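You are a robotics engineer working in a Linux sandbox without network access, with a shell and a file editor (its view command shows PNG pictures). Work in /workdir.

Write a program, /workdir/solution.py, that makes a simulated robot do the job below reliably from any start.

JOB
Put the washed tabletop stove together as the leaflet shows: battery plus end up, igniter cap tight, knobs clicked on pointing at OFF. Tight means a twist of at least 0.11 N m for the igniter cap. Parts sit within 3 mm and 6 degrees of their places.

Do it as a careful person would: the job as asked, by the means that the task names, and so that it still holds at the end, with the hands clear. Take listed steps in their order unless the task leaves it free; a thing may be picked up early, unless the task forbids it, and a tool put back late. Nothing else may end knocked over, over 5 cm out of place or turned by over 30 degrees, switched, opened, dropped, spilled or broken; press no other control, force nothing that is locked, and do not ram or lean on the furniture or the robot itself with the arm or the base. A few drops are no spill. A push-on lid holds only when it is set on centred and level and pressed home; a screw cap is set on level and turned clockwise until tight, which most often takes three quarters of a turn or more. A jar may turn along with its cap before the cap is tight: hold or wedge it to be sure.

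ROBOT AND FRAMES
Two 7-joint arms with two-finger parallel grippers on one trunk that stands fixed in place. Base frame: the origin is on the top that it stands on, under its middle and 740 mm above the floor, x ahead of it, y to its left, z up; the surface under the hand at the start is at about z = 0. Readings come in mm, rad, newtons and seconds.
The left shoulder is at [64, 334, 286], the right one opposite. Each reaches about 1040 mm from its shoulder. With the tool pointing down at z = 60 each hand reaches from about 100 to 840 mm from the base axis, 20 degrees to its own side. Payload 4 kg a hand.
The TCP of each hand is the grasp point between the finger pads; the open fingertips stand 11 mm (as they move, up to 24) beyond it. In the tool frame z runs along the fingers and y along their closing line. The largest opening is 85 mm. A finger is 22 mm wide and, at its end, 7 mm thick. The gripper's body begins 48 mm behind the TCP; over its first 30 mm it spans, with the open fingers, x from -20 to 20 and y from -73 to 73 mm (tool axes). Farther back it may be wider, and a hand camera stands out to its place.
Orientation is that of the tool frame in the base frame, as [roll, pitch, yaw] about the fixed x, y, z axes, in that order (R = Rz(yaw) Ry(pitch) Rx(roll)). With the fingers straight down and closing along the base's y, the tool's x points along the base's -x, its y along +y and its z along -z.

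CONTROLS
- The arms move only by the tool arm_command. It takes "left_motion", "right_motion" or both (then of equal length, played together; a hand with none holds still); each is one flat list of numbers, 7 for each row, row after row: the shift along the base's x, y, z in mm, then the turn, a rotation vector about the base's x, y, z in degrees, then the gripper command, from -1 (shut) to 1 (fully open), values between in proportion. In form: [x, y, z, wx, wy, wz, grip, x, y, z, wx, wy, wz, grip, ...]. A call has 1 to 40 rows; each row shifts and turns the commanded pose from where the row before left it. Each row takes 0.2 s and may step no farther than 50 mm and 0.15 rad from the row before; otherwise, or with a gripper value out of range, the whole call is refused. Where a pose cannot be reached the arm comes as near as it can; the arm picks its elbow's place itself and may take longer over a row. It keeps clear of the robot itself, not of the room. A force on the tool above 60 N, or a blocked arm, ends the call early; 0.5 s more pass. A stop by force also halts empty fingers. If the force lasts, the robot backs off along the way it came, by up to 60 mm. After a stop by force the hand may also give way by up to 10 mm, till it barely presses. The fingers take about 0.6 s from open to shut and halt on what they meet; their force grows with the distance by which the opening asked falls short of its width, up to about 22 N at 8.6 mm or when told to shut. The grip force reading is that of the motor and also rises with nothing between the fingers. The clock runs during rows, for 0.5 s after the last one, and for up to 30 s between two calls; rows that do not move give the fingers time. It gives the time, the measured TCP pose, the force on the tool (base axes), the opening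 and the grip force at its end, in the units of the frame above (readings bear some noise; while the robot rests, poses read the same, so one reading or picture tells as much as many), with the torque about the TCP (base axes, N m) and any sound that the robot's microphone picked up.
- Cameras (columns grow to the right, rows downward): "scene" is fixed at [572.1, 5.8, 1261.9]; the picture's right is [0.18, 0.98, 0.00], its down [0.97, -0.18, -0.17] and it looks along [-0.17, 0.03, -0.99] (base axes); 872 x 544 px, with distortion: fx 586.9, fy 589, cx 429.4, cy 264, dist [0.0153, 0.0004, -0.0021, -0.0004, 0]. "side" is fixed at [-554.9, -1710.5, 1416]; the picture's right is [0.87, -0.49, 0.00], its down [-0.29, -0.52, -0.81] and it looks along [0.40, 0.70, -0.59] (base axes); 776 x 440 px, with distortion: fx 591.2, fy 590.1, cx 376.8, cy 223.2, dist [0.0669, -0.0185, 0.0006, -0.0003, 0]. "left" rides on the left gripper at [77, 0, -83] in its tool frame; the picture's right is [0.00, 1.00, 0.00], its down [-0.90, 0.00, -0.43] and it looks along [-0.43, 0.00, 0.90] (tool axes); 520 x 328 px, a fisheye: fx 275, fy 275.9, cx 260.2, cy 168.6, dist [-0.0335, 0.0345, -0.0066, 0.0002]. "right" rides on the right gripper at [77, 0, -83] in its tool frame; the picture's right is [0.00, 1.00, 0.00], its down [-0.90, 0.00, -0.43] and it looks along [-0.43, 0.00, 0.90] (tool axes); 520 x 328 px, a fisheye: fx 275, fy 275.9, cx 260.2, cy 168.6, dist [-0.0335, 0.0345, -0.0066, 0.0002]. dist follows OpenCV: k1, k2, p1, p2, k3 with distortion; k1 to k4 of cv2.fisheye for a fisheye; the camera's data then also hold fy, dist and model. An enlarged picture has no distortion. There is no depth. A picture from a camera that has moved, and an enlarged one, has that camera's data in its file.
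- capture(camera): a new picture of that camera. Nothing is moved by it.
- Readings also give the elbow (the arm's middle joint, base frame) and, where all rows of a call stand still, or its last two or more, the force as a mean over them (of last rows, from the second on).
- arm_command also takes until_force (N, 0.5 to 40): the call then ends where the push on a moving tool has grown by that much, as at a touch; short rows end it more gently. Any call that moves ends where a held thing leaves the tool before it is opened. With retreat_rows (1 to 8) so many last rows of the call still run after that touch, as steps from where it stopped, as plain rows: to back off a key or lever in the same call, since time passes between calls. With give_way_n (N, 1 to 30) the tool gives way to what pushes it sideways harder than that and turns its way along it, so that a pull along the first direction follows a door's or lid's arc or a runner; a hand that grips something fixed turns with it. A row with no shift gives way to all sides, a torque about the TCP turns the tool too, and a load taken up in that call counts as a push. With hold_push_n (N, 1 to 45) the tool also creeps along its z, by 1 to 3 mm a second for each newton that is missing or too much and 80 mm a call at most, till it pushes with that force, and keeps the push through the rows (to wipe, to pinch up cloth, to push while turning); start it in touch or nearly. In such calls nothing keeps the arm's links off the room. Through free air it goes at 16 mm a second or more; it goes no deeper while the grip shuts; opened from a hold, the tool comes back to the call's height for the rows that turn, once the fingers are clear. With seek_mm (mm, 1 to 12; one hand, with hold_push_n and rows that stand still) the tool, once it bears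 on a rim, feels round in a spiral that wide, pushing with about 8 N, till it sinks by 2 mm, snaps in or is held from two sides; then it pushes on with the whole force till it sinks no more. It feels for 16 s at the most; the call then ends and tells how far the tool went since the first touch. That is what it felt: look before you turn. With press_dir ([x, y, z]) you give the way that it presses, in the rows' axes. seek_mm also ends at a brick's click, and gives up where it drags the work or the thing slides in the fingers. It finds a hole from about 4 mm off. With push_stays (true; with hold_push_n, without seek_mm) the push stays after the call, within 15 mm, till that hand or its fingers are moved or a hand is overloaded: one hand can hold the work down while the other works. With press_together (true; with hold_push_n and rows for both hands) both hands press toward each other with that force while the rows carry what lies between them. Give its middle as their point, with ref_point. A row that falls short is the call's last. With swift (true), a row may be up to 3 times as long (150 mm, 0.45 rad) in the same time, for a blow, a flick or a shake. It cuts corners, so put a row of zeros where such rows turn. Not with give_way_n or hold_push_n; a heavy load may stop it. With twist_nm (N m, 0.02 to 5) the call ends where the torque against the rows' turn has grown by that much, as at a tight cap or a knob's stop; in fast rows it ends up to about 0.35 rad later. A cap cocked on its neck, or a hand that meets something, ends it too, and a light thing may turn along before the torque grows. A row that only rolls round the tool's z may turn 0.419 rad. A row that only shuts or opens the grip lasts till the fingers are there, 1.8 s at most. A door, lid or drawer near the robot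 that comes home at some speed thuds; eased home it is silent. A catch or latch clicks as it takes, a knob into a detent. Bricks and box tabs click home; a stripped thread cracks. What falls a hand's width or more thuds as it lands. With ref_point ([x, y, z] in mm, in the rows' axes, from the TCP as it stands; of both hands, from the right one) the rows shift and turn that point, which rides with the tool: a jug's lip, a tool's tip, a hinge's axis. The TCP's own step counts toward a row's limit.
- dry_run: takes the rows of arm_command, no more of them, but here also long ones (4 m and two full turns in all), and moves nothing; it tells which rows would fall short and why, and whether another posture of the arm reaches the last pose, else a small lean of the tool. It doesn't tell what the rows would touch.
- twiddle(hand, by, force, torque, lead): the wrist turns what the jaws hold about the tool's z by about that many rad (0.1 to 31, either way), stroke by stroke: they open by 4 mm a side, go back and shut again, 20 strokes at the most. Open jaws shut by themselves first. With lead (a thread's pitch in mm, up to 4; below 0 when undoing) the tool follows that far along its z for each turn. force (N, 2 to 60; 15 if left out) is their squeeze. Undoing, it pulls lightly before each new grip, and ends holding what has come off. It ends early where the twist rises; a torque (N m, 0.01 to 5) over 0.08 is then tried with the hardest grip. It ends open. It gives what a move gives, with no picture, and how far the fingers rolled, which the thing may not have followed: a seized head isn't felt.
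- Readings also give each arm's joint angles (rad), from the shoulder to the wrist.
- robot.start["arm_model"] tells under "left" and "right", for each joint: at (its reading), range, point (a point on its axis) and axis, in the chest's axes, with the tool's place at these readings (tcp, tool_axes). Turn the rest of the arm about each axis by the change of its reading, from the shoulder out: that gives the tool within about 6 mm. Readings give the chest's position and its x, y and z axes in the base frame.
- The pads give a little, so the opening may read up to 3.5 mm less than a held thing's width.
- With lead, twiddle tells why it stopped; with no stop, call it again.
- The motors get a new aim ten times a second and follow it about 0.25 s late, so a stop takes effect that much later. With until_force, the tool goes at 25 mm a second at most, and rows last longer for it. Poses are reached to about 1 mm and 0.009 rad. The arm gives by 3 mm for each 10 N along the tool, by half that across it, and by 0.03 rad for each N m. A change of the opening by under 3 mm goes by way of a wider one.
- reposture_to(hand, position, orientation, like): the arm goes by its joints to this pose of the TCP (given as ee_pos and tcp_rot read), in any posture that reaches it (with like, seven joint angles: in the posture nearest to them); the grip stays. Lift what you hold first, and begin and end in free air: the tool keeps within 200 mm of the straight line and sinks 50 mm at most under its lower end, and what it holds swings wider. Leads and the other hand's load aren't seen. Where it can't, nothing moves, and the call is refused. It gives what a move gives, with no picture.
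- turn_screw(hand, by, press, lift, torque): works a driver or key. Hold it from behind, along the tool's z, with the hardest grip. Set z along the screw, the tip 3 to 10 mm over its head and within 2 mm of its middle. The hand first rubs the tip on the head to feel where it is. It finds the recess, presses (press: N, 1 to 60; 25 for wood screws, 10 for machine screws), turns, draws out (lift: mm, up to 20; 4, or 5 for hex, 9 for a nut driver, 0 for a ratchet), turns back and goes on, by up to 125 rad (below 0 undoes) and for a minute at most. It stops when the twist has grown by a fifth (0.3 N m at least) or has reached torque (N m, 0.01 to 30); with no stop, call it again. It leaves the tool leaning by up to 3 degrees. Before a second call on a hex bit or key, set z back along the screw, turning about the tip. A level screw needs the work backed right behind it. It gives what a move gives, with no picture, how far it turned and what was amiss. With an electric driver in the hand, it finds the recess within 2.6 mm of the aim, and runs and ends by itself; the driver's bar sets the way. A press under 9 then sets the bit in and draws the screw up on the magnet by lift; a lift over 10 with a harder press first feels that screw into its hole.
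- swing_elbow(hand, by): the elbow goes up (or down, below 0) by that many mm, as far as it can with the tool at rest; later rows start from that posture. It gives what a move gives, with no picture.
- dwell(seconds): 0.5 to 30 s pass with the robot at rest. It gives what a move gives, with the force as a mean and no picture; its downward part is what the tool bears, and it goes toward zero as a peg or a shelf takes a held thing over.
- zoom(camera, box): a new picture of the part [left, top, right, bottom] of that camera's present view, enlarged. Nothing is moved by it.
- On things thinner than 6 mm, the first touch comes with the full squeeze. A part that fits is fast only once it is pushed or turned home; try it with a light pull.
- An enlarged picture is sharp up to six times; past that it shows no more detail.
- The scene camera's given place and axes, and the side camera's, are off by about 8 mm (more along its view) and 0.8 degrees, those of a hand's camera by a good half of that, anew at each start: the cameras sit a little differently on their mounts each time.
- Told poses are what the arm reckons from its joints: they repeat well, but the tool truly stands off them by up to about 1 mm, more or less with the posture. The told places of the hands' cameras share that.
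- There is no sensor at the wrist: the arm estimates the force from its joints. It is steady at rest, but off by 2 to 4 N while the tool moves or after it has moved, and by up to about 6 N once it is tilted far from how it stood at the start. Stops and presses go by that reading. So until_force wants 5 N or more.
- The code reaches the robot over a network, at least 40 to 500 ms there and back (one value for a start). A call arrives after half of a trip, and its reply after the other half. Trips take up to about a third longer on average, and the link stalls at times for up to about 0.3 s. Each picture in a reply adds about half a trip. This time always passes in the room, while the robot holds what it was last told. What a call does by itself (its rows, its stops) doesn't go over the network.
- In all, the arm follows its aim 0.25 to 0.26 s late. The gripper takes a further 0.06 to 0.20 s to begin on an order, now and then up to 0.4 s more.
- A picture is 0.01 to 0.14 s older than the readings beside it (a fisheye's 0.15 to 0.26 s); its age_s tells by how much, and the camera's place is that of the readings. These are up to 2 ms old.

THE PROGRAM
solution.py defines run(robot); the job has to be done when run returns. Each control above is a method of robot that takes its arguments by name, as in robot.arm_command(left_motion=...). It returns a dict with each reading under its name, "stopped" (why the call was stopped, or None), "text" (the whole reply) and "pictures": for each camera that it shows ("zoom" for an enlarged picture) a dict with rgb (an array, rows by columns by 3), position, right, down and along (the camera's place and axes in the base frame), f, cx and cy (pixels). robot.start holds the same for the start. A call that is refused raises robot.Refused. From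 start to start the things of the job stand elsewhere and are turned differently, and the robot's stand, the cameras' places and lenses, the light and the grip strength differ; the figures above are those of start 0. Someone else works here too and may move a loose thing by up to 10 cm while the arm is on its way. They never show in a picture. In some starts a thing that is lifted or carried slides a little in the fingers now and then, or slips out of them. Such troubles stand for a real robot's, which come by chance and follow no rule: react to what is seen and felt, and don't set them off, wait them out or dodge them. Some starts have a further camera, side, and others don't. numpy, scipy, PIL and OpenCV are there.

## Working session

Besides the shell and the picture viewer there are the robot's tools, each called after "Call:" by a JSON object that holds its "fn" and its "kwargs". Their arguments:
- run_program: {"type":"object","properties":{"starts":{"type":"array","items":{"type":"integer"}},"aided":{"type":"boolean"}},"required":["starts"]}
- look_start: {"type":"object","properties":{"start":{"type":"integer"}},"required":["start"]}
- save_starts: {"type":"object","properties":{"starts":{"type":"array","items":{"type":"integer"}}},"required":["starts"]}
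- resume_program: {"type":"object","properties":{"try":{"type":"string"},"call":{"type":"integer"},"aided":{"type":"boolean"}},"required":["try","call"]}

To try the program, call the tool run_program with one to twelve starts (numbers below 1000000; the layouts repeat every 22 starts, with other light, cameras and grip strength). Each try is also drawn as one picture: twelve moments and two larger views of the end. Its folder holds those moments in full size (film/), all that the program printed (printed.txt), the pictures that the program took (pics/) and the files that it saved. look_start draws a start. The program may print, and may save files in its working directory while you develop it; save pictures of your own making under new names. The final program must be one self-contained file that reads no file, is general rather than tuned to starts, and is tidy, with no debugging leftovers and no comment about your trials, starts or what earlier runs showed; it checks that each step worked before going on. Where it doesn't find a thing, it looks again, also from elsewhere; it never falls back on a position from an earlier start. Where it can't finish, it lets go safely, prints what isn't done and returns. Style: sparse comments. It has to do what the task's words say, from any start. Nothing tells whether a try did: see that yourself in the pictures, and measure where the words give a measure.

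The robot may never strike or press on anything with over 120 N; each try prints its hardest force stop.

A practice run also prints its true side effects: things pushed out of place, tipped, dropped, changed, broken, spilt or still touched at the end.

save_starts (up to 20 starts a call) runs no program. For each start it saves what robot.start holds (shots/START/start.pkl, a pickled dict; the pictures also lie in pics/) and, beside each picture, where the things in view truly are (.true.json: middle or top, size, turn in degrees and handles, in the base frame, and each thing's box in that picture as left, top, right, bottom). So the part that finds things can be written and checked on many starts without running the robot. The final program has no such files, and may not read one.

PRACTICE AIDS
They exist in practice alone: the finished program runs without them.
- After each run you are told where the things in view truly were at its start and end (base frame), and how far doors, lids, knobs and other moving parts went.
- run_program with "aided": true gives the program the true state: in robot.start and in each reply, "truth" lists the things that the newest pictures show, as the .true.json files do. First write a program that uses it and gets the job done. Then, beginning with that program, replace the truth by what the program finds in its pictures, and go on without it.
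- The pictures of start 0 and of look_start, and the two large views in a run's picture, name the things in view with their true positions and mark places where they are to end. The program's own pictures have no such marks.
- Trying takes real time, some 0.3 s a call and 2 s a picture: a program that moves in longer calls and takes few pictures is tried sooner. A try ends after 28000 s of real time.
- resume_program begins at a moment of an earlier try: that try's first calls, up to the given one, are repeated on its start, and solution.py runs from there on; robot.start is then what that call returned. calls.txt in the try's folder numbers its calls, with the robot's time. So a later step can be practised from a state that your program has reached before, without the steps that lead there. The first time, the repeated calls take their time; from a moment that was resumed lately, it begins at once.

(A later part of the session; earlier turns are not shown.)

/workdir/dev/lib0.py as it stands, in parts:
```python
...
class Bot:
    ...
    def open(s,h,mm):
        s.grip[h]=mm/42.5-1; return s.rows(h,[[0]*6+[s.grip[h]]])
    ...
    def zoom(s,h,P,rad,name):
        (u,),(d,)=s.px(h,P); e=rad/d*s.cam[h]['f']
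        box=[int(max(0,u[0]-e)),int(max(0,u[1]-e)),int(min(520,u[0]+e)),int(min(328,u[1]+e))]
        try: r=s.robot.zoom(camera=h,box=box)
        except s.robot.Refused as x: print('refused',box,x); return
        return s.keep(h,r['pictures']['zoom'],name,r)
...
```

```bash
cd /workdir; cat dev/meas.py; cat dev/tr.py; cat dev/ov.py; cat dev/kin0.py; cat dev/mont.py
```

```text
import numpy as np,cv2,pickle,glob
from scipy.spatial.transform import Rotation as Rot
np.set_printoptions(precision=2,suppress=True,linewidth=170)
def rz(d): return Rot.from_euler('z',d,degrees=True).as_matrix()
class V:
    def __init__(s,f):
        f=glob.glob(f+'*.png')[0][:-4]
        d=pickle.load(open(f+'.pkl','rb')); s.d=d; s.name=f
        s.rgb=cv2.imread(f+'.png')[...,::-1].copy(); s.C=d['position']; s.R=np.array([d['right'],d['down'],d['along']]).T
        s.f=d['f']; s.c=np.array([d['cx'],d['cy']]); s.Rt=d.get('Rt',np.eye(3))
        s.im=cv2.GaussianBlur(np.log(s.rgb.astype('f4')+12),(0,0),0.8)
    def pose(s,cal):
        return s.C+s.Rt@cal[:3], Rot.from_rotvec(s.Rt@cal[3:6],degrees=True).as_matrix()@s.R
    def proj(s,P,cal):
        C,R=s.pose(cal); q=(P-C)@R; return q[:,:2]/q[:,2:]*s.f*(1+(cal[6] if len(cal)>6 else 0)/100)+s.c
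    def ray(s,u,cal):
        C,R=s.pose(cal); d=R@np.r_[(np.array(u)-s.c)/s.f,1]; return C,d/np.linalg.norm(d)
def circ(c,r,z,cam=None,side=0,n=48,half=70):
    a=np.linspace(0,2*np.pi,n,endpoint=False)
    if side: a=np.arctan2(cam[1]-c[1],cam[0]-c[0])+(0 if side>0 else np.pi)+np.radians(np.linspace(-half,half,n//2))
    return np.c_[c[0]+r*np.cos(a),c[1]+r*np.sin(a),z+0*a,-np.sin(a),np.cos(a),0*a]
def line(a,b,n=10):
    a=np.array(a,float);b=np.array(b,float);t=np.linspace(0,1,n)[:,None]
    return np.c_[a+(b-a)*t,(b-a)/np.linalg.norm(b-a)+0*t]
def sil(c,r,z0,z1,cam,n=6):
    d=np.hypot(cam[0]-c[0],cam[1]-c[1]);a=np.arctan2(cam[1]-c[1],cam[0]-c[0]);b=np.arccos(min(1,r/d))
    return np.vstack([line([c[0]+r*np.cos(t),c[1]+r*np.sin(t),z0],[c[0]+r*np.cos(t),c[1]+r*np.sin(t),z1],n) for t in (a-b,a+b)])
CAL=['cx','cy','cz','rx','ry','rz','df']
def pix(v,model,p):
    cal=np.array([p.get(k,0) for k in CAL]);A=rz(p['yaw']);t=np.array([p[k]+p.get(k+v.name,0) for k in 'xyz'])
    E=model(p,A.T@(v.pose(cal)[0]-t));P=E[:,:3]@A.T+t
    u=v.proj(P,cal);T=v.proj(P+.1*E[:,3:]@A.T,cal)-u;T/=np.linalg.norm(T,axis=1)[:,None]+1e-12
    return u,T[:,::-1]*[1,-1]
def fit(views,model,p,free,ranges=(12,8,5,3,2.5,2.5),verbose=True):
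    p=dict(p);p0=dict(p);ks=list(free)
    for k in ks: p.setdefault(k,0);p0.setdefault(k,0)
    for rg in ranges:
        Js=[];rs=[];ws=[];ids=[]
        for i,v in enumerate(views):
            u,n=pix(v,model,p);s=np.arange(-rg-1,rg+1.01,.5)
            q=(u[:,None]+n[:,None]*s[None,:,None]).astype('f4')
            pr=cv2.remap(v.im,q[...,0],q[...,1],cv2.INTER_CUBIC,borderMode=cv2.BORDER_REPLICATE)
            g=np.linalg.norm(pr[:,2:]-pr[:,:-2],axis=2);s=s[1:-1]
            pk=(g[:,1:-1]>=g[:,:-2])&(g[:,1:-1]>g[:,2:])
            sc=pk*np.minimum(g[:,1:-1],.25)*np.exp(-(s[1:-1]/rg)**2);j=sc.argmax(1)+1;I=np.arange(len(j))
            a,b,c=g[I,j-1],g[I,j],g[I,j+1];r=s[j]+.25*np.clip((a-c)/(a-2*b+c-1e-9),-1,1)
            w=np.clip(sc.max(1)/.08,0,1)**2*((u>3).all(1)&(u<np.array(v.rgb.shape[1::-1])-4).all(1))
            J=np.array([((pix(v,model,{**p,k:p[k]+.01})[0]-u)*n).sum(1)/.01 for k in ks]).T
            Js.append(J);rs.append(r);ws.append(w);ids.append(0*j+i)
        J=np.vstack(Js);r=np.concatenate(rs);w=np.concatenate(ws);ids=np.concatenate(ids);d=np.zeros(len(ks))
        pr=np.array([1/free[k]**2 for k in ks]);off=np.array([p0[k]-p[k] for k in ks])
        for it in range(8):
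            e=r-J@d;W=w/(1+(e/max(.6,rg*.6**it))**2)**2
            H=J.T@(J*W[:,None])+np.diag(pr);d=np.linalg.solve(H,J.T@(W*r)+pr*off)
        for k,x in zip(ks,d): p[k]+=x
    e=r-J@d
    if verbose:
        print(' '.join('%s=%.2f(%.2f)'%(k,p[k],s) for k,s in zip(ks,np.sqrt(np.diag(np.linalg.inv(H)))) if len(k)<8))
        print('  rms',np.array([np.sqrt((W*e*e)[ids==i].sum()/W[ids==i].sum()) for i in range(len(views))]),'inl',np.array([(w*(abs(e)<1))[ids==i].sum()/w[ids==i].sum() for i in range(len(views))]))
    return p
def draw(views,model,p,out='pics/m.png',cols=3,k=1.2):
    ims=[]
    for v in views:
        im=cv2.resize(((v.rgb/255.)**.6*255).astype('u1'),None,fx=k,fy=k,interpolation=cv2.INTER_CUBIC)
        for u in pix(v,model,p)[0]:
            if abs(u).max()<3000: cv2.circle(im,tuple(np.round(((u+.5)*k-.5)*16).astype(int).tolist()),12,(0,255,0),-1,cv2.LINE_AA,4)
        ims.append(im[::-1,::-1,::-1])
    while len(ims)%cols: ims.append(0*ims[0])
    cv2.imwrite(out,np.vstack([np.hstack(ims[i:i+cols]) for i in range(0,len(ims),cols)]))
def tri(obs,cal):
    A=np.zeros((3,3));b=np.zeros(3)
    for v,u in obs:
        C,d=v.ray(u,cal);M=np.eye(3)-np.outer(d,d);A+=M;b+=M@C
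    return np.linalg.solve(A,b)
def onz(v,u,z,cal):
    C,d=v.ray(u,cal);return C+d*(z-C[2])/d[2]

def own(vs,sd=5): return {k+v.name:sd for v in vs for k in 'xyz'}
def seed(p,vs,pts,z,k=520/480):
    for v,u in zip(vs,pts):
        P=onz(v,(519-u[0]*k,519-u[1]*k),z,np.array([p.get(c,0) for c in CAL[:6]]));p['x'+v.name]=P[0]-p['x'];p['y'+v.name]=P[1]-p['y']
    return p
import json,glob,numpy as np
def things(s):
    T={}
    for f in glob.glob(f'/workdir/shots/{s}/pics/*.true.json'):
        for t in json.load(open(f))['things']: T[(t['name'],tuple(t['centre']))]=t
    return list(T.values())
if __name__=='__main__':
    from collections import defaultdict
    D=defaultdict(list)
    for s in range(22):
        for t in things(s): D[t['name']].append((s,t))
    for n,L in D.items():
        print(n,len(L),set((tuple(t['size']),t['tilt'],tuple(t['foot_top_z'])) for s,t in L), set(k for s,t in L for k in t))
        print('   ',' '.join(f"{s}:({t['centre'][0]:.0f},{t['centre'][1]:.0f},{t['yaw']:.0f})" for s,t in L))
import pickle,json,numpy as np,cv2,glob
def proj(c,P):
    P=np.asarray(P,float)-c['position']
    x=P@c['right'];y=P@c['down'];z=P@c['along']
    x=x/z;y=y/z
    k=c['dist'];r2=x*x+y*y
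    s=1+k[0]*r2+k[1]*r2*r2+k[4]*r2**3
    xd=x*s+2*k[2]*x*y+k[3]*(r2+2*x*x);yd=y*s+k[2]*(r2+2*y*y)+2*k[3]*x*y
    return xd*c['f']+c['cx'],yd*c['fy']+c['cy']
ims=[]
for s in range(22):
    d=pickle.load(open(f'shots/{s}/start.pkl','rb'))
    c=d['pictures']['scene']
    X,Y=np.meshgrid(np.arange(850,-150,-3.),np.arange(950,-950,-3.),indexing='ij')
    u,v=proj(c,np.stack([X,Y,0*X],-1))
    im=cv2.remap(c['rgb'],u.astype('f4'),v.astype('f4'),cv2.INTER_LINEAR)
    cv2.putText(im,str(s),(5,25),0,1,(255,255,0),2)
    ims.append(im)
    T={}
    for f in glob.glob(f'shots/{s}/pics/*.true.json'):
        for t in json.load(open(f))['things']: T[(t['name'],tuple(t['centre']))]=t
    st=[t for t in T.values() if t['name']=='tabletop stove'][0]
    from collections import Counter
    print(s,list(d['pictures']),c['position'],c['f'],c['rgb'].shape,st['centre'],st['size'],st['yaw'],len(T),d['left_ee_pos'],d['right_ee_pos'])
    print('   ',sorted(set((t['name'],tuple(t['size']),t['tilt']) for t in T.values())) if s<3 else '')
ims+= [0*ims[0]]*2
for k in range(2):
    cv2.imwrite(f'pics/ov{k}.png',np.vstack([np.hstack(ims[k*12+i*3:k*12+i*3+3]) for i in range(4)])[...,::-1])
import pickle,numpy as np
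from scipy.spatial.transform import Rotation as Rot
np.set_printoptions(precision=3,suppress=True,linewidth=160)
def fk(m,q):
    R=np.eye(3);t=np.zeros(3);pts=[];ax=[]
    for a,p,d in zip(np.array(m['axis']),np.array(m['point']),np.array(q)-m['at']):
        pts.append(R@p+t);ax.append(R@a)
        Q=Rot.from_rotvec(a/np.linalg.norm(a)*d).as_matrix()
        t=t+R@(p-Q@p);R=R@Q
    return np.array(pts),np.array(ax),R@m['tcp']+t,R@np.array(m['tool_axes']).T
if __name__=='__main__':
  for s in (0,5):
    d=pickle.load(open(f'shots/{s}/start.pkl','rb'))
    for h in ('left','right'):
        p,a,t,R=fk(d['arm_model'][h],np.zeros(7))
        print(s,h,d['chest position']);print(np.c_[p,a]);print(t,R.tolist() and R.round(3).tolist())
  for s in range(22):
    d=pickle.load(open(f'shots/{s}/start.pkl','rb'))
    print(s,d['left_joint angles'],d['right_joint angles'],d['chest position'],d['pictures']['left']['f'],d['pictures']['right']['f'],d['pictures']['left']['rgb'].shape, d['pictures']['left']['position']-d['left_ee_pos'])
  def ray(c,u,v):
    x=(u-c['cx'])/c['f'];y=(v-c['cy'])/c['fy'];r2=x*x+y*y;s=1+c['dist'][0]*r2
    return c['along']+(x*c['right']+y*c['down'])/s
  c=pickle.load(open(f'shots/7/start.pkl','rb'))['pictures']['side']
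  k=776/900
  for nm,u,v,ax,val in (('mb',1217,1362,1,0),('mt',935,1055,1,0),('bf',1262,1337,1,0),('br',1160,1392,1,0),('lbl',1283,1166,2,0),('lbr',1427,1258,2,0),('ltl',1310,1030,1,362),('ltr',1487,1105,1,-48)):
    r=ray(c,(u-900)*k,(v-1020)*k);print(nm,c['position']+r*(val-c['position'][ax])/r[ax])
import sys,cv2,numpy as np
# mont.py out cols size [rot] files...
out,cols,size=sys.argv[1],int(sys.argv[2]),int(sys.argv[3]);fs=sys.argv[4:]
rot=False;gam=1
if fs[0]=='rot': rot=True;fs=fs[1:]
if fs[0]=='gam': gam=0.6;fs=fs[1:]
ims=[]
for f in fs:
    im=cv2.imread(f)
    if rot: im=im[::-1,::-1].copy()
    if gam!=1: im=((im/255.)**gam*255).astype('u1')
    s=size/im.shape[1]
    if s!=1: im=cv2.resize(im,None,fx=s,fy=s,interpolation=cv2.INTER_AREA if s<1 else cv2.INTER_CUBIC)
    cv2.putText(im,f.split('/')[-1][:-4],(3,14),0,0.45,(0,255,255),1)
    ims.append(im)
H=max(i.shape[0] for i in ims)
ims=[np.pad(i,((0,H-i.shape[0]),(0,size-i.shape[1]),(0,0))) for i in ims]
while len(ims)%cols: ims.append(0*ims[0])
cv2.imwrite(out,np.vstack([np.hstack(ims[i:i+cols]) for i in range(0,len(ims),cols)]))
```

View /workdir/start0/pics/000_scene.png

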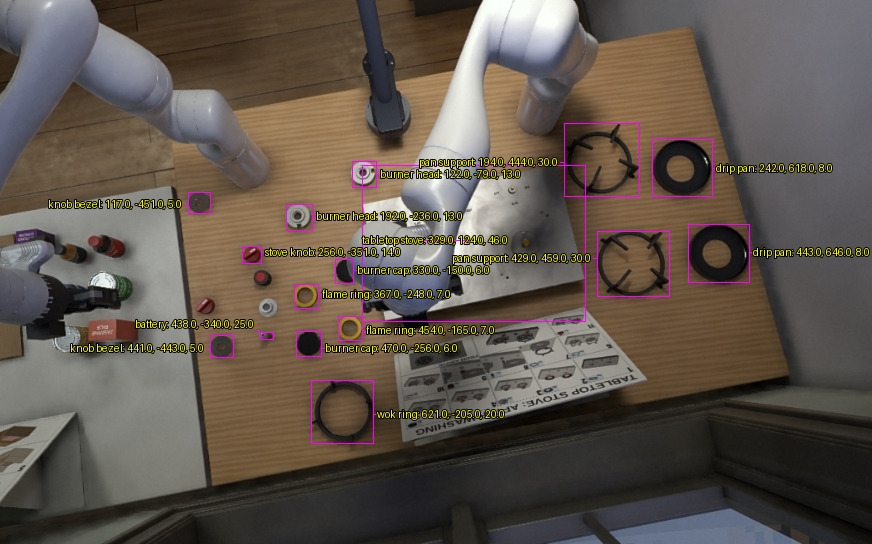

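View /workdir/start0/pics/000_side.png

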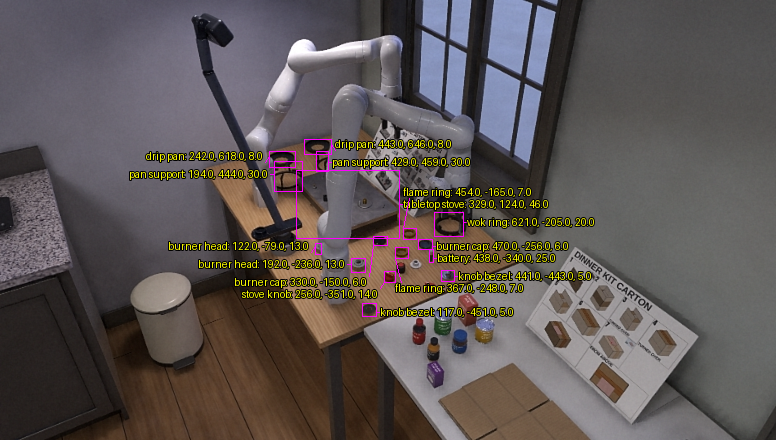

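```bash
cd /workdir; python3 dev/tr.py; cat shots/0/pics/000_scene.true.json | head -c 1800; ls runs/006_start0 runs/005_start0
```

```text
tabletop stove 22 {((420.0, 250.0, 92.0), 0, (0.0, 92.0))} {'box', 'centre', 'size', 'name', 'tilt', 'yaw', 'foot_top_z'}
    0:(329,124,-89) 1:(359,222,-86) 2:(281,24,-85) 3:(322,201,-90) 4:(280,-87,1) 5:(338,30,-91) 6:(364,230,-89) 7:(274,158,-85) 8:(349,220,-90) 9:(294,122,-92) 10:(327,215,-90) 11:(354,10,-93) 12:(310,224,-86) 13:(355,211,-90) 14:(329,195,-89) 15:(336,215,-89) 16:(343,207,-88) 17:(327,215,-90) 18:(316,-186,-94) 19:(362,124,-88) 20:(345,224,-92) 21:(349,107,-84)
drip pan 44 {((124.0, 124.0, 16.0), 0, (0.0, 16.0))} {'box', 'centre', 'size', 'name', 'tilt', 'yaw', 'foot_top_z'}
    0:(242,618,3) 0:(443,646,-113) 1:(239,715,88) 1:(413,726,-126) 2:(160,509,90) 2:(354,525,-4) 3:(243,736,46) 3:(515,717,90) 4:(289,333,165) 4:(474,356,4) 5:(242,573,-58) 5:(450,532,-17) 6:(226,721,-140) 6:(457,717,150) 7:(182,659,-85) 7:(402,660,41) 8:(145,725,-125) 8:(443,723,-57) 9:(166,618,-10) 9:(404,620,-156) 10:(214,710,124) 10:(479,732,-172) 11:(199,520,23) 11:(444,534,-144) 12:(238,750,-55) 12:(513,709,-94) 13:(178,743,-18) 13:(504,737,169) 14:(119,694,47) 14:(451,716,177) 15:(184,714,-40) 15:(598,717,-98) 16:(270,722,6) 16:(477,735,97) 17:(203,736,-11) 17:(380,733,173) 18:(247,320,-38) 18:(452,311,151) 19:(64,527,-120) 19:(348,623,83) 20:(265,738,-89) 20:(458,744,113) 21:(143,618,-140) 21:(445,654,-17)
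burner head 44 {((50.0, 50.0, 25.0), 0, (0.0, 25.0))} {'box', 'centre', 'size', 'name', 'tilt', 'yaw', 'foot_top_z'}
    0:(122,-79,-179) 0:(192,-236,89) 1:(119,126,-26) 1:(124,29,113) 2:(304,-373,112) 2:(501,-229,-85) 3:(175,-81,55) 3:(307,-150,-28) 4:(169,-585,-44) 4:(455,-343,29) 5:(127,-116,-5) 5:(138,-247,27) 6:(158,50,-74) 6:(91,-64,67) 7:(6,-94,61) 7:(75,-189,-51) 8:(30,-99,107) 8:(173,-117,40) 9:(90,-105,-17) 9:(210,-170,78) 10:(154,256,5) 10:(149,156,-100) 11:(131,-454,-125) 11:(161,-208,-27) 12:(223,-189,-17) 12:(150,-297,-77) 13:(13,-150,47) 13:(451,-361,-163) 14:(122,176,-164) 14:(113,84,60) 15:(277,-87,177) 15:(193,-67,26) 16:(81,133,104) 16:(203,-174,-107) 17:(120,-9,-124) 17:(93,-99,121) 18:(136,-457,-139) 18:(255,-576,-134) 19:(14,-152,177) 19:(107,-37,9) 20:(5,123,-152) 20:(176,-79,-94) 21:(152,-380,94) 21:(53,-124,-68)
flame ring 44 {((50.0, 50.0, 13.0), 0, (0.0, 13.0))} {'box', 'centre', 'size', 'name', 'tilt', 'yaw', 'foot_top_z'}
    0:(454,-165,64) 0:(367,-248,-84) 1:(78,-83,160) 1:(15,-194,-77) 2:(556,-316,130) 2:(176,-246,-58) 3:(11,-178,-145) 3:(600,-254,88) 4:(276,-481,25) 4:(183,-391,-121) 5:(227,-248,-24) 5:(62,-450,-86) 6:(470,-118,107) 6:(493,-320,-101) 7:(249,-123,-95) 7:(45,97,8) 8:(254,-303,87) 8:(479,-298,15) 9:(330,-156,-107) 9:(219,-266,-93) 10:(217,-58,-99) 10:(290,-140,-69) 11:(77,68,18) 11:(403,-282,-179) 12:(118,-101,-63) 12:(40,-231,78) 13:(174,-64,-18) 13:(88,175,-38) 14:(286,-289,-104) 14:(271,-105,-110) 15:(288,-186,-101) 15:(522,-317,-31) 16:(125,-76,-86) 16:(184,-372,-139) 17:(265,-43,-73) 17:(228,-229,-30) 18:(100,-548,143) 18:(302,-491,22) 19:(296,-148,-84) 19:(237,-245,-156) 20:(10,-129,-101) 20:(320,-85,154) 21:(119,156,-167) 21:(181,-263,180)
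burner cap 44 {((52.0, 52.0, 12.0), 0, (0.0, 12.0))} {'box', 'centre', 'size', 'name', 'tilt', 'yaw', 'foot_top_z'}
    0:(330,-150,-83) 0:(470,-256,-82) 1:(319,-98,111) 1:(430,-124,37) 2:(267,-262,-89) 2:(406,-274,-109) 3:(391,-60,-90) 3:(436,-156,-54) 4:(265,-325,-89) 4:(368,-463,60) 5:(404,-252,-94) 5:(391,-347,-90) 6:(404,-32,-65) 6:(255,-40,149) 7:(340,-128,-88) 7:(339,-201,-83) 8:(390,-40,-175) 8:(312,-155,-71) 9:(431,-149,140) 9:(443,-242,-92) 10:(315,-60,8) 10:(380,-155,95) 11:(310,-275,19) 11:(378,-360,-18) 12:(345,-49,-104) 12:(422,-149,-116) 13:(332,-69,-88) 13:(433,-63,-66) 14:(401,-60,-91) 14:(383,-147,-119) 15:(420,-45,-83) 15:(462,-150,-91) 16:(295,-89,-66) 16:(381,-149,-117) 17:(301,-133,-176) 17:(423,-161,-139) 18:(385,-472,-87) 18:(393,-541,-89) 19:(392,-151,-34) 19:(401,-246,2) 20:(454,-62,151) 20:(428,-159,-114) 21:(450,-180,-81) 21:(364,-168,163)
pan support 44 {((142.0, 142.0, 60.0), 0, (0.0, 60.0))} {'box', 'centre', 'size', 'name', 'tilt', 'yaw', 'foot_top_z'}
    0:(194,444,-81) 0:(429,459,84) 1:(74,583,1) 1:(405,543,8) 2:(218,337,-84) 2:(438,347,-101) 3:(226,530,-127) 3:(505,535,171) 4:(269,169,91) 4:(587,170,-85) 5:(251,379,-179) 5:(438,337,-86) 6:(162,542,-89) 6:(432,535,-87) 7:(183,488,-106) 7:(453,480,-89) 8:(129,486,-176) 8:(369,529,-101) 9:(185,447,-92) 9:(427,431,-173) 10:(111,501,90) 10:(437,546,105) 11:(213,332,-76) 11:(472,343,-77) 12:(224,564,-95) 12:(422,547,-94) 13:(223,566,-98) 13:(475,559,164) 14:(197,507,-179) 14:(412,534,-80) 15:(262,531,-98) 15:(517,554,-2) 16:(230,533,-173) 16:(507,542,-71) 17:(214,534,106) 17:(443,552,-71) 18:(239,126,-92) 18:(538,137,-92) 19:(267,445,-170) 19:(451,458,84) 20:(189,552,-72) 20:(515,550,-66) 21:(229,437,178) 21:(492,460,57)
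knob bezel 44 {((46.0, 46.0, 9.0), 0, (0.0, 9.0))} {'box', 'centre', 'size', 'name', 'tilt', 'yaw', 'foot_top_z'}
    0:(117,-451,-170) 0:(441,-443,-64) 1:(143,-182,115) 1:(214,-212,89) 2:(101,-457,111) 2:(202,-519,21) 3:(123,148,-42) 3:(154,-242,154) 4:(200,-489,-94) 4:(10,-641,-73) 5:(437,-521,6) 5:(173,-535,-60) 6:(124,-236,-11) 6:(229,-202,-16) 7:(161,-157,175) 7:(325,-344,-3) 8:(173,23,27) 8:(132,-212,82) 9:(273,-424,-73) 9:(38,-206,-55) 10:(179,-305,-100) 10:(504,-282,15) 11:(391,-520,28) 11:(207,-370,130) 12:(243,-114,-84) 12:(541,-286,139) 13:(259,-67,107) 13:(580,-207,-90) 14:(489,-265,-178) 14:(36,-111,-89) 15:(453,-240,-96) 15:(279,-347,-99) 16:(525,-244,-171) 16:(97,-157,-35) 17:(388,-59,-40) 17:(205,-308,95) 18:(513,-709,87) 18:(125,-667,72) 19:(144,-425,-141) 19:(325,-248,-85) 20:(205,-191,-132) 20:(46,-240,-175) 21:(212,-464,-94) 21:(478,-292,-164)
wok ring 22 {((132.0, 132.0, 40.0), 0, (0.0, 40.0))} {'box', 'centre', 'size', 'name', 'tilt', 'yaw', 'foot_top_z'}
    0:(621,-205,10) 1:(580,-148,99) 2:(583,-461,147) 3:(581,-100,95) 4:(575,-530,173) 5:(516,-325,-3) 6:(600,-148,177) 7:(477,-273,-63) 8:(620,-132,7) 9:(577,-246,-174) 10:(565,-111,174) 11:(589,-359,-127) 12:(579,-115,3) 13:(554,-83,91) 14:(572,-120,144) 15:(575,-110,95) 16:(563,-112,-63) 17:(598,-104,-148) 18:(565,-527,-89) 19:(588,-286,-86) 20:(586,-193,82) 21:(621,-288,78)
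battery 22 {((14.0, 14.0, 50.0), 0, (0.0, 50.0)), ((14.0, 14.0, 50.0), 90, (-2.0, 16.0)), ((14.0, 14.0, 50.0), 0, (4.0, 54.0)), ((14.0, 14.0, 50.0), 90, (-1.0, 15.0))} {'box', 'centre', 'size', 'name', 'tilt', 'yaw', 'foot_top_z'}
    0:(438,-340,-166) 1:(475,-281,-103) 2:(403,-474,-97) 3:(437,-307,-47) 4:(312,-687,-53) 5:(290,-408,-8) 6:(549,-254,120) 7:(277,-314,-13) 8:(491,-64,-128) 9:(399,-303,-130) 10:(261,-308,97) 11:(303,-369,-88) 12:(423,-245,-133) 13:(416,-179,130) 14:(387,-273,27) 15:(368,-116,73) 16:(447,-287,130) 17:(522,-295,74) 18:(449,-561,-37) 19:(358,-406,179) 20:(364,-314,27) 21:(355,-271,132)
stove knob 22 {((36.0, 36.0, 28.0), 0, (0.0, 28.0))} {'box', 'centre', 'size', 'name', 'tilt', 'yaw', 'foot_top_z'}
    0:(256,-351,25) 1:(292,-242,-111) 2:(387,-364,73) 3:(307,-236,-60) 4:(279,-591,-25) 5:(209,-453,167) 6:(286,-273,-57) 7:(154,-242,-73) 8:(390,-121,14) 9:(294,-259,-51) 10:(235,-230,-5) 11:(299,-424,-112) 12:(322,-187,-91) 13:(296,-159,-152) 14:(145,-216,173) 15:(156,-241,120) 16:(296,-254,17) 17:(221,-120,21) 18:(363,-696,-17) 19:(166,-349,49) 20:(338,-163,-123) 21:(314,-325,75)
{"time_s": 0.0, "things": [{"name": "tabletop stove", "centre": [329.0, 124.0, 46.0], "size": [420.0, 250.0, 92.0], "yaw": -89.0, "tilt": 0, "foot_top_z": [0.0, 92.0], "box": [362, 165, 585, 321]}, {"name": "drip pan", "centre": [242.0, 618.0, 8.0], "size": [124.0, 124.0, 16.0], "yaw": 3.0, "tilt": 0, "foot_top_z": [0.0, 16.0], "box": [652, 139, 712, 196]}, {"name": "burner head", "centre": [122.0, -79.0, 13.0], "size": [50.0, 50.0, 25.0], "yaw": -179.0, "tilt": 0, "foot_top_z": [0.0, 25.0], "box": [352, 161, 376, 187]}, {"name": "flame ring", "centre": [454.0, -165.0, 7.0], "size": [50.0, 50.0, 13.0], "yaw": 64.0, "tilt": 0, "foot_top_z": [0.0, 13.0], "box": [338, 316, 362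, 340]}, {"name": "burner cap", "centre": [330.0, -150.0, 6.0], "size": [52.0, 52.0, 12.0], "yaw": -83.0, "tilt": 0, "foot_top_z": [0.0, 12.0], "box": [335, 259, 353, 283]}, {"name": "pan support", "centre": [194.0, 444.0, 30.0], "size": [142.0, 142.0, 60.0], "yaw": -81.0, "tilt": 0, "foot_top_z": [0.0, 60.0], "box": [564, 123, 639, 196]}, {"name": "knob bezel", "centre": [117.0, -451.0, 5.0], "size": [46.0, 46.0, 9.0], "yaw": -170.0, "tilt": 0, "foot_top_z": [0.0, 9.0], "box": [188, 192, 210, 213]}, {"name": "drip pan", "centre": [443.0, 646.0, 8.0], "size": [124.0, 124.0, 16.0], "yaw": -113.0, "tilt": 0, "foot_top_z": [0.0, 16.0], "box": [688, 224, 749, 282]}, {"name": "burner head", "centre": [192.0, -236.0, 13.0], "size": [50.0, 50.0, 25.0], "yaw": 89.0, "tilt": 0, "foot_top_z": [0.0, 25.0], "box": [286, 204, 312, 230]}, {"name": "flame ring", "centre": [367.0, -248.0, 7.0], "size": [50.0, 50.0, 13.0], "yaw": -84.0, "tilt": 0, "foot_top_z": [0.0, 13.0], "box": [294, 284, 318, 308]}, {"name": "burner cap", "centre": [470.0, -256.0, 6.0], "size": [52.0, 52.0, 12.0], "yaw": -82.0, "tilt": 0, "foot_toruns/005_start0:
calls.txt
film
film.png
pics
printed.txt
solution.py
z_000_leaf.pkl
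z_000_leaf.png
z_001_leafz.pkl
z_001_leafz.png
z_002_leafz.pkl
z_002_leafz.png
z_003_leafz.pkl
z_003_leafz.png
z_004_leafz.pkl
z_004_leafz.png
z_005_burnL.pkl
z_005_burnL.png
z_006_burnL.pkl
z_006_burnL.png
z_007_stemL.pkl
z_007_stemL.png
z_008_tube.pkl
z_008_tube.png
z_009_stemR.pkl
z_009_stemR.png
z_010_burnR.pkl
z_010_burnR.png
z_011_burnLs.pkl
z_011_burnLs.png
z_012_stemLs.pkl
z_012_stemLs.png
z_013_tubes.pkl
z_013_tubes.png
z_014_sup.pkl
z_014_sup.png
z_015_sups.pkl
z_015_sups.png
z_016_pan.pkl
z_016_pan.png
z_017_pans.pkl
z_017_pans.png
z_018_head.pkl
z_018_head.png
z_019_heads.pkl
z_019_heads.png
z_020_ring.pkl
z_020_ring.png
z_021_rings.pkl
z_021_rings.png
z_022_cap.pkl
z_022_cap.png
z_023_caps.pkl
z_023_caps.png
z_024_bez.pkl
z_024_bez.png
z_025_bezs.pkl
z_025_bezs.png
z_026_wok.pkl
z_026_wok.png
z_027_woks.pkl
z_027_woks.png
z_028_bat.pkl
z_028_bat.png
z_029_bats.pkl
z_029_bats.png
z_030_knob.pkl
z_030_knob.png
z_031_knobs.pkl
z_031_knobs.png
z_032_ign.pkl
z_032_ign.png
z_033_igns.pkl
z_033_igns.png
z_034_white.pkl
z_034_white.png
z_035_whites.pkl
z_035_whites.png

runs/006_start0:
calls.txt
film
film.png
pics
printed.txt
solution.py
z_000_scene.pkl
z_000_scene.png
z_001_side.pkl
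z_001_side.png
z_002_sz.pkl
z_002_sz.png
z_003_near.pkl
z_003_near.png
z_004_side.pkl
z_004_side.png
z_005_near.pkl
z_005_near.png
z_006_cal.pkl
z_006_cal.png
z_007_calw.pkl
z_007_calw.png
z_008_cal.pkl
z_008_cal.png
z_009_calw.pkl
z_009_calw.png
z_010_cal.pkl
z_010_cal.png
z_011_calw.pkl
z_011_calw.png
z_012_cal.pkl
z_012_cal.png
z_013_calw.pkl
z_013_calw.png
z_014_cal.pkl
z_014_cal.png
z_015_calw.pkl
z_015_calw.png
z_016_fing.pkl
z_016_fing.png
z_017_fing.pkl
z_017_fing.png
z_018_fing.pkl
z_018_fing.png
z_019_fing.pkl
z_019_fing.png
z_020_sup.pkl
z_020_sup.png
z_021_sup.pkl
z_021_sup.png
z_022_sup.pkl
z_022_sup.png
z_023_sups.pkl
z_023_sups.png
z_024_pan.pkl
z_024_pan.png
z_025_pan.pkl
z_025_pan.png
z_026_pan.pkl
z_026_pan.png
z_027_pans.pkl
z_027_pans.png
```

```bash
cd /workdir; R=runs/005_start0; python3 dev/mont.py pics/m.png 5 360 rot $R/z_005*.png $R/z_007*.png $R/z_008*.png $R/z_011*.png $R/z_013*.png $R/z_018*.png $R/z_020*.png $R/z_022*.png $R/z_024*.png $R/z_025*.png $R/z_026*.png $R/z_027*.png $R/z_029*.png $R/z_030*.png $R/z_033*.png $R/z_035*.png runs/006_start0/z_020*.png runs/006_start0/z_023*.png runs/006_start0/z_024*.png runs/006_start0/z_017*.png
```

```text
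(no output)
```

View /workdir/pics/m.png

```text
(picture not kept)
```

View /workdir/runs/006_start0/z_002_sz.png

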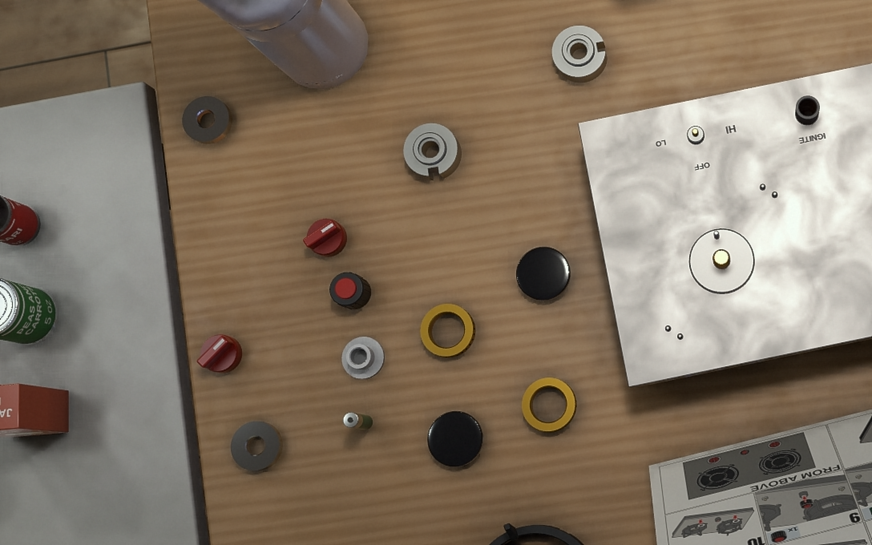

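```bash
cd /workdir; python3 - <<'E'
import pickle,numpy as np
for s in range(22):
    d=pickle.load(open(f'shots/{s}/start.pkl','rb'));c=d['pictures']['scene']
    print(s,np.round(c['position']),round(c['f']),c['rgb'].shape,'roll',round(np.degrees(np.arctan2(c['right'][0],c['right'][1]))),np.round(c['along'],2),np.round(c['dist'][:2],2),d['left_ee_pos'],d['right_ee_pos'],'side' in d['pictures'])
print({k:v for k,v in c.items() if k!='rgb'})
E
cat > solution.py <<'E'
import numpy as np, cv2, pickle
def run(robot):
    c=robot.start['pictures']['scene']; H,W=c['rgb'].shape[:2]; out=[]
    for x in (140,470):
        for y in (-480,20,520):
            P=np.array([x,y,0.])-c['position']; z=P@c['along']
            u=P@c['right']/z*c['f']+c['cx']; v=P@c['down']/z*c['f']+c['cy']
            e=400/z*c['f']; g=e*H/W
            u=np.clip(u,e,W-e); v=np.clip(v,g,H-g)
            r=robot.zoom(camera='scene',box=[int(u-e),int(v-g),int(u+e),int(v+g)])
            out.append(dict(r['pictures']['zoom']))
    pickle.dump(dict(tiles=out,start=dict(robot.start)),open('tiles.pkl','wb'))
E
```

```text
0 [ 572.    6. 1262.] 587 (544, 872, 3) roll 10 [-0.17  0.03 -0.99] [0.02 0.  ] [459.8, -10.9, 380.4] [370.5, -534.7, 327.0] True
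1 [ 271.  326. 1311.] 440 (544, 872, 3) roll -58 [-0.07 -0.11 -0.99] [0.02 0.  ] [437.0, 144.4, 283.4] [491.3, -232.8, 293.7] True
2 [ 696. -219. 1237.] 529 (544, 872, 3) roll 16 [-0.26  0.07 -0.96] [0.02 0.  ] [459.6, -14.8, 380.3] [445.4, -556.8, 292.0] True
3 [-218.  321. 1559.] 743 (544, 872, 3) roll -170 [ 0.35 -0.06 -0.93] [0.02 0.  ] [456.1, 60.3, 380.2] [462.7, -284.4, 283.4] True
4 [-108. -513. 1566.] 556 (544, 872, 3) roll 152 [ 0.21  0.11 -0.97] [0.02 0.  ] [455.8, -57.0, 380.7] [442.8, -482.5, 344.7] True
5 [ 449. -167. 1256.] 552 (544, 872, 3) roll 36 [-0.14  0.1  -0.98] [0.02 0.  ] [454.0, -72.8, 380.4] [374.7, -503.2, 314.3] True
6 [ 559.  223. 1237.] 594 (544, 872, 3) roll -9 [-0.3  -0.05 -0.95] [0.02 0.  ] [432.5, 156.5, 322.7] [475.1, -264.6, 334.7] True
7 [-132.  271. 1283.] 673 (544, 872, 3) roll -161 [ 0.35 -0.12 -0.93] [0.02 0.  ] [543.2, -1.4, 308.2] [461.2, -552.6, 283.4] True
8 [-148.  212. 1185.] 707 (544, 872, 3) roll 176 [ 0.35  0.03 -0.94] [0.02 0.  ] [438.8, 137.9, 323.3] [482.3, -250.0, 317.3] True
9 [ 133.   10. 1298.] 498 (544, 872, 3) roll -179 [ 0.1 -0.  -1. ] [0.02 0.  ] [459.6, -4.9, 380.3] [467.0, -493.9, 361.4] True
10 [-124.  148. 1186.] 691 (544, 872, 3) roll 173 [ 0.29  0.04 -0.96] [0.02 0.  ] [435.1, 149.7, 295.2] [432.9, -157.4, 274.7] True
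11 [ 620. -104. 1213.] 542 (544, 872, 3) roll 18 [-0.21  0.07 -0.98] [0.02 0.  ] [543.3, -3.5, 304.4] [422.4, -542.7, 317.1] True
12 [ 218.  -49. 1262.] 433 (544, 872, 3) roll 123 [ 0.06  0.1  -0.99] [0.02 0.  ] [366.8, 83.6, 367.1] [465.0, -405.4, 291.9] True
13 [ 325.   47. 1286.] 411 (544, 872, 3) roll 84 [-0.01  0.07 -1.  ] [0.02 0.  ] [457.3, 47.6, 380.7] [367.5, -276.7, 353.5] True
14 [ 347.  -52. 1253.] 407 (544, 872, 3) roll 44 [-0.16  0.15 -0.98] [0.02 0.  ] [425.8, 173.0, 319.0] [510.8, -271.4, 295.8] True
15 [ 553.   86. 1250.] 653 (544, 872, 3) roll 18 [-0.16  0.05 -0.98] [0.02 0.  ] [451.7, 83.9, 332.6] [467.9, -277.0, 347.8] True
16 [-146.   56. 1205.] 735 (544, 872, 3) roll 165 [ 0.35  0.09 -0.93] [0.02 0.  ] [452.5, 82.2, 279.4] [460.6, -288.9, 272.4] True
17 [-127.   57. 1199.] 615 (544, 872, 3) roll 171 [ 0.27  0.04 -0.96] [0.02 0.  ] [459.7, 33.1, 359.7] [435.8, -401.5, 302.7] True
18 [ 364. -330. 1263.] 524 (544, 872, 3) roll 49 [-0.05  0.06 -1.  ] [0.02 0.  ] [369.7, -73.8, 375.9] [205.8, -781.4, 275.6] True
19 [ 300.  212. 1271.] 482 (544, 872, 3) roll -76 [-0.02 -0.07 -1.  ] [0.02 0.  ] [536.3, 87.1, 281.2] [419.3, -346.0, 302.6] True
20 [ 644.  267. 1234.] 580 (544, 872, 3) roll -5 [-0.37 -0.03 -0.93] [0.02 0.  ] [352.0, 132.9, 371.5] [510.0, -365.7, 271.3] True
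21 [ -89.  213. 1260.] 662 (544, 872, 3) roll -165 [ 0.31 -0.08 -0.95] [0.02 0.  ] [459.7, -12.8, 364.7] [415.6, -472.1, 340.5] True
{'position': array([ -89.2,  213.4, 1260.2]), 'right': array([-0.2648, -0.9643,  0.    ]), 'down': array([-0.9135,  0.2509, -0.3202]), 'along': array([ 0.3088, -0.0848, -0.9473]), 'f': 662.0, 'cx': 429.4, 'cy': 264.0, 'fy': 664.3, 'dist': array([ 0.0153,  0.0004, -0.0021, -0.0004,  0.    ]), 'model': 'radial', 'age_s': 0.097}
```

Call:
{"fn": "run_program", "kwargs": {"starts": [2,4,14], "aided": true}}

```text
start 2: the program ran to its end; ended at 2 s after 6 calls; force stops 0; side effects: none; picture: runs/007_start2/film.png
truly, at the start (base frame, mm): tabletop stove middle [281.0, 24.0, 46.0], turned -85.0 degrees; drip pan middle [160.0, 509.0, 8.0], turned 90.0 degrees; burner head middle [304.0, -373.0, 13.0], turned 112.0 degrees; flame ring middle [556.0, -316.0, 7.0], turned 130.0 degrees; burner cap middle [267.0, -262.0, 6.0], turned -89.0 degrees; pan support middle [218.0, 337.0, 30.0], turned -84.0 degrees; knob bezel middle [101.0, -457.0, 5.0], turned 111.0 degrees; drip pan middle [354.0, 525.0, 8.0], turned -4.0 degrees; burner head middle [501.0, -229.0, 13.0], turned -85.0 degrees; flame ring middle [176.0, -246.0, 7.0], turned -58.0 degrees; burner cap middle [406.0, -274.0, 6.0], turned -109.0 degrees; pan support middle [438.0, 347.0, 30.0], turned -101.0 degrees; knob bezel middle [202.0, -519.0, 5.0], turned 21.0 degrees; wok ring middle [583.0, -461.0, 20.0], turned 147.0 degrees; battery middle [403.0, -474.0, 29.0], turned -97.0 degrees; stove knob middle [387.0, -364.0, 14.0], turned 73.0 degrees
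truly, at the end (base frame, mm): tabletop stove middle [281.0, 24.0, 46.0], turned -85.0 degrees; drip pan middle [160.0, 509.0, 8.0], turned 90.0 degrees; burner head middle [304.0, -373.0, 13.0], turned 112.0 degrees; flame ring middle [556.0, -316.0, 7.0], turned 130.0 degrees; burner cap middle [267.0, -262.0, 6.0], turned -89.0 degrees; pan support middle [218.0, 337.0, 30.0], turned -84.0 degrees; knob bezel middle [101.0, -457.0, 5.0], turned 111.0 degrees; drip pan middle [354.0, 525.0, 8.0], turned -4.0 degrees; burner head middle [501.0, -229.0, 13.0], turned -85.0 degrees; flame ring middle [176.0, -246.0, 7.0], turned -58.0 degrees; burner cap middle [406.0, -274.0, 6.0], turned -109.0 degrees; pan support middle [438.0, 347.0, 30.0], turned -101.0 degrees; knob bezel middle [202.0, -519.0, 5.0], turned 21.0 degrees; wok ring middle [583.0, -461.0, 20.0], turned 147.0 degrees; battery middle [403.0, -474.0, 29.0], turned -97.0 degrees; stove knob middle [387.0, -364.0, 14.0], turned 73.0 degrees

start 4: the program ran to its end; ended at 2 s after 6 calls; force stops 0; side effects: none; picture: runs/007_start4/film.png
truly, at the start (base frame, mm): tabletop stove middle [280.0, -87.0, 46.0], turned 1.0 degrees; drip pan middle [289.0, 333.0, 8.0], turned 165.0 degrees; burner head middle [169.0, -585.0, 13.0], turned -44.0 degrees; flame ring middle [276.0, -481.0, 7.0], turned 25.0 degrees; burner cap middle [265.0, -325.0, 6.0], turned -89.0 degrees; pan support middle [269.0, 169.0, 30.0], turned 91.0 degrees; knob bezel middle [200.0, -489.0, 5.0], turned -94.0 degrees; drip pan middle [474.0, 356.0, 8.0], turned 4.0 degrees; burner head middle [455.0, -343.0, 13.0], turned 29.0 degrees; flame ring middle [183.0, -391.0, 7.0], turned -121.0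 degrees; burner cap middle [368.0, -463.0, 6.0], turned 60.0 degrees; pan support middle [587.0, 170.0, 30.0], turned -85.0 degrees; knob bezel middle [10.0, -641.0, 5.0], turned -73.0 degrees; wok ring middle [575.0, -530.0, 20.0], turned 173.0 degrees; battery middle [312.0, -687.0, 7.0], turned -53.0 degrees; stove knob middle [279.0, -591.0, 14.0], turned -25.0 degrees
truly, at the end (base frame, mm): tabletop stove middle [280.0, -87.0, 46.0], turned 1.0 degrees; drip pan middle [289.0, 333.0, 8.0], turned 165.0 degrees; burner head middle [169.0, -585.0, 13.0], turned -44.0 degrees; flame ring middle [276.0, -481.0, 7.0], turned 25.0 degrees; burner cap middle [265.0, -325.0, 6.0], turned -89.0 degrees; pan support middle [269.0, 169.0, 30.0], turned 91.0 degrees; knob bezel middle [200.0, -489.0, 5.0], turned -94.0 degrees; drip pan middle [474.0, 356.0, 8.0], turned 4.0 degrees; burner head middle [455.0, -343.0, 13.0], turned 29.0 degrees; flame ring middle [183.0, -391.0, 7.0], turned -121.0 degrees; burner cap middle [368.0, -463.0, 6.0], turned 60.0 degrees; pan support middle [587.0, 170.0, 30.0], turned -85.0 degrees; knob bezel middle [10.0, -641.0, 5.0], turned -73.0 degrees; wok ring middle [575.0, -530.0, 20.0], turned 173.0 degrees; battery middle [312.0, -687.0, 7.0], turned -53.0 degrees; stove knob middle [279.0, -591.0, 14.0], turned -25.0 degrees

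start 14: the program ran to its end; ended at 1 s after 6 calls; force stops 0; side effects: none; picture: runs/007_start14/film.png
truly, at the start (base frame, mm): tabletop stove middle [329.0, 195.0, 46.0], turned -89.0 degrees; drip pan middle [119.0, 694.0, 8.0], turned 47.0 degrees; burner head middle [122.0, 176.0, 13.0], turned -164.0 degrees; flame ring middle [286.0, -289.0, 7.0], turned -104.0 degrees; burner cap middle [401.0, -60.0, 6.0], turned -91.0 degrees; pan support middle [197.0, 507.0, 30.0], turned -179.0 degrees; knob bezel middle [489.0, -265.0, 5.0], turned -178.0 degrees; drip pan middle [451.0, 716.0, 8.0], turned 177.0 degrees; burner head middle [113.0, 84.0, 13.0], turned 60.0 degrees; flame ring middle [271.0, -105.0, 7.0], turned -110.0 degrees; burner cap middle [383.0, -147.0, 6.0], turned -119.0 degrees; pan support middle [412.0, 534.0, 30.0], turned -80.0 degrees; knob bezel middle [36.0, -111.0, 5.0], turned -89.0 degrees; wok ring middle [572.0, -120.0, 20.0], turned 144.0 degrees; battery middle [387.0, -273.0, 7.0], turned 27.0 degrees; stove knob middle [145.0, -216.0, 14.0], turned 173.0 degrees
truly, at the end (base frame, mm): tabletop stove middle [329.0, 195.0, 46.0], turned -89.0 degrees; drip pan middle [119.0, 694.0, 8.0], turned 47.0 degrees; burner head middle [122.0, 176.0, 13.0], turned -164.0 degrees; flame ring middle [286.0, -289.0, 7.0], turned -104.0 degrees; burner cap middle [401.0, -60.0, 6.0], turned -91.0 degrees; pan support middle [197.0, 507.0, 30.0], turned -179.0 degrees; knob bezel middle [489.0, -265.0, 5.0], turned -178.0 degrees; drip pan middle [451.0, 716.0, 8.0], turned 177.0 degrees; burner head middle [113.0, 84.0, 13.0], turned 60.0 degrees; flame ring middle [271.0, -105.0, 7.0], turned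 -110.0 degrees; burner cap middle [383.0, -147.0, 6.0], turned -119.0 degrees; pan support middle [412.0, 534.0, 30.0], turned -80.0 degrees; knob bezel middle [36.0, -111.0, 5.0], turned -89.0 degrees; wok ring middle [572.0, -120.0, 20.0], turned 144.0 degrees; battery middle [387.0, -273.0, 7.0], turned 27.0 degrees; stove knob middle [145.0, -216.0, 14.0], turned 173.0 degrees
```

```bash
ls -la --time-style=full-iso /workdir/runs/*/tiles.pkl
```

```text
-rw-r--r-- 1 agent agent 12035047 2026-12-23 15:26:48.654513599 +0000 /workdir/runs/007_start14/tiles.pkl
-rw-r--r-- 1 agent agent 12035050 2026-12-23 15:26:50.047272469 +0000 /workdir/runs/007_start2/tiles.pkl
-rw-r--r-- 1 agent agent 12035040 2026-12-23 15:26:47.142513544 +0000 /workdir/runs/007_start4/tiles.pkl
```

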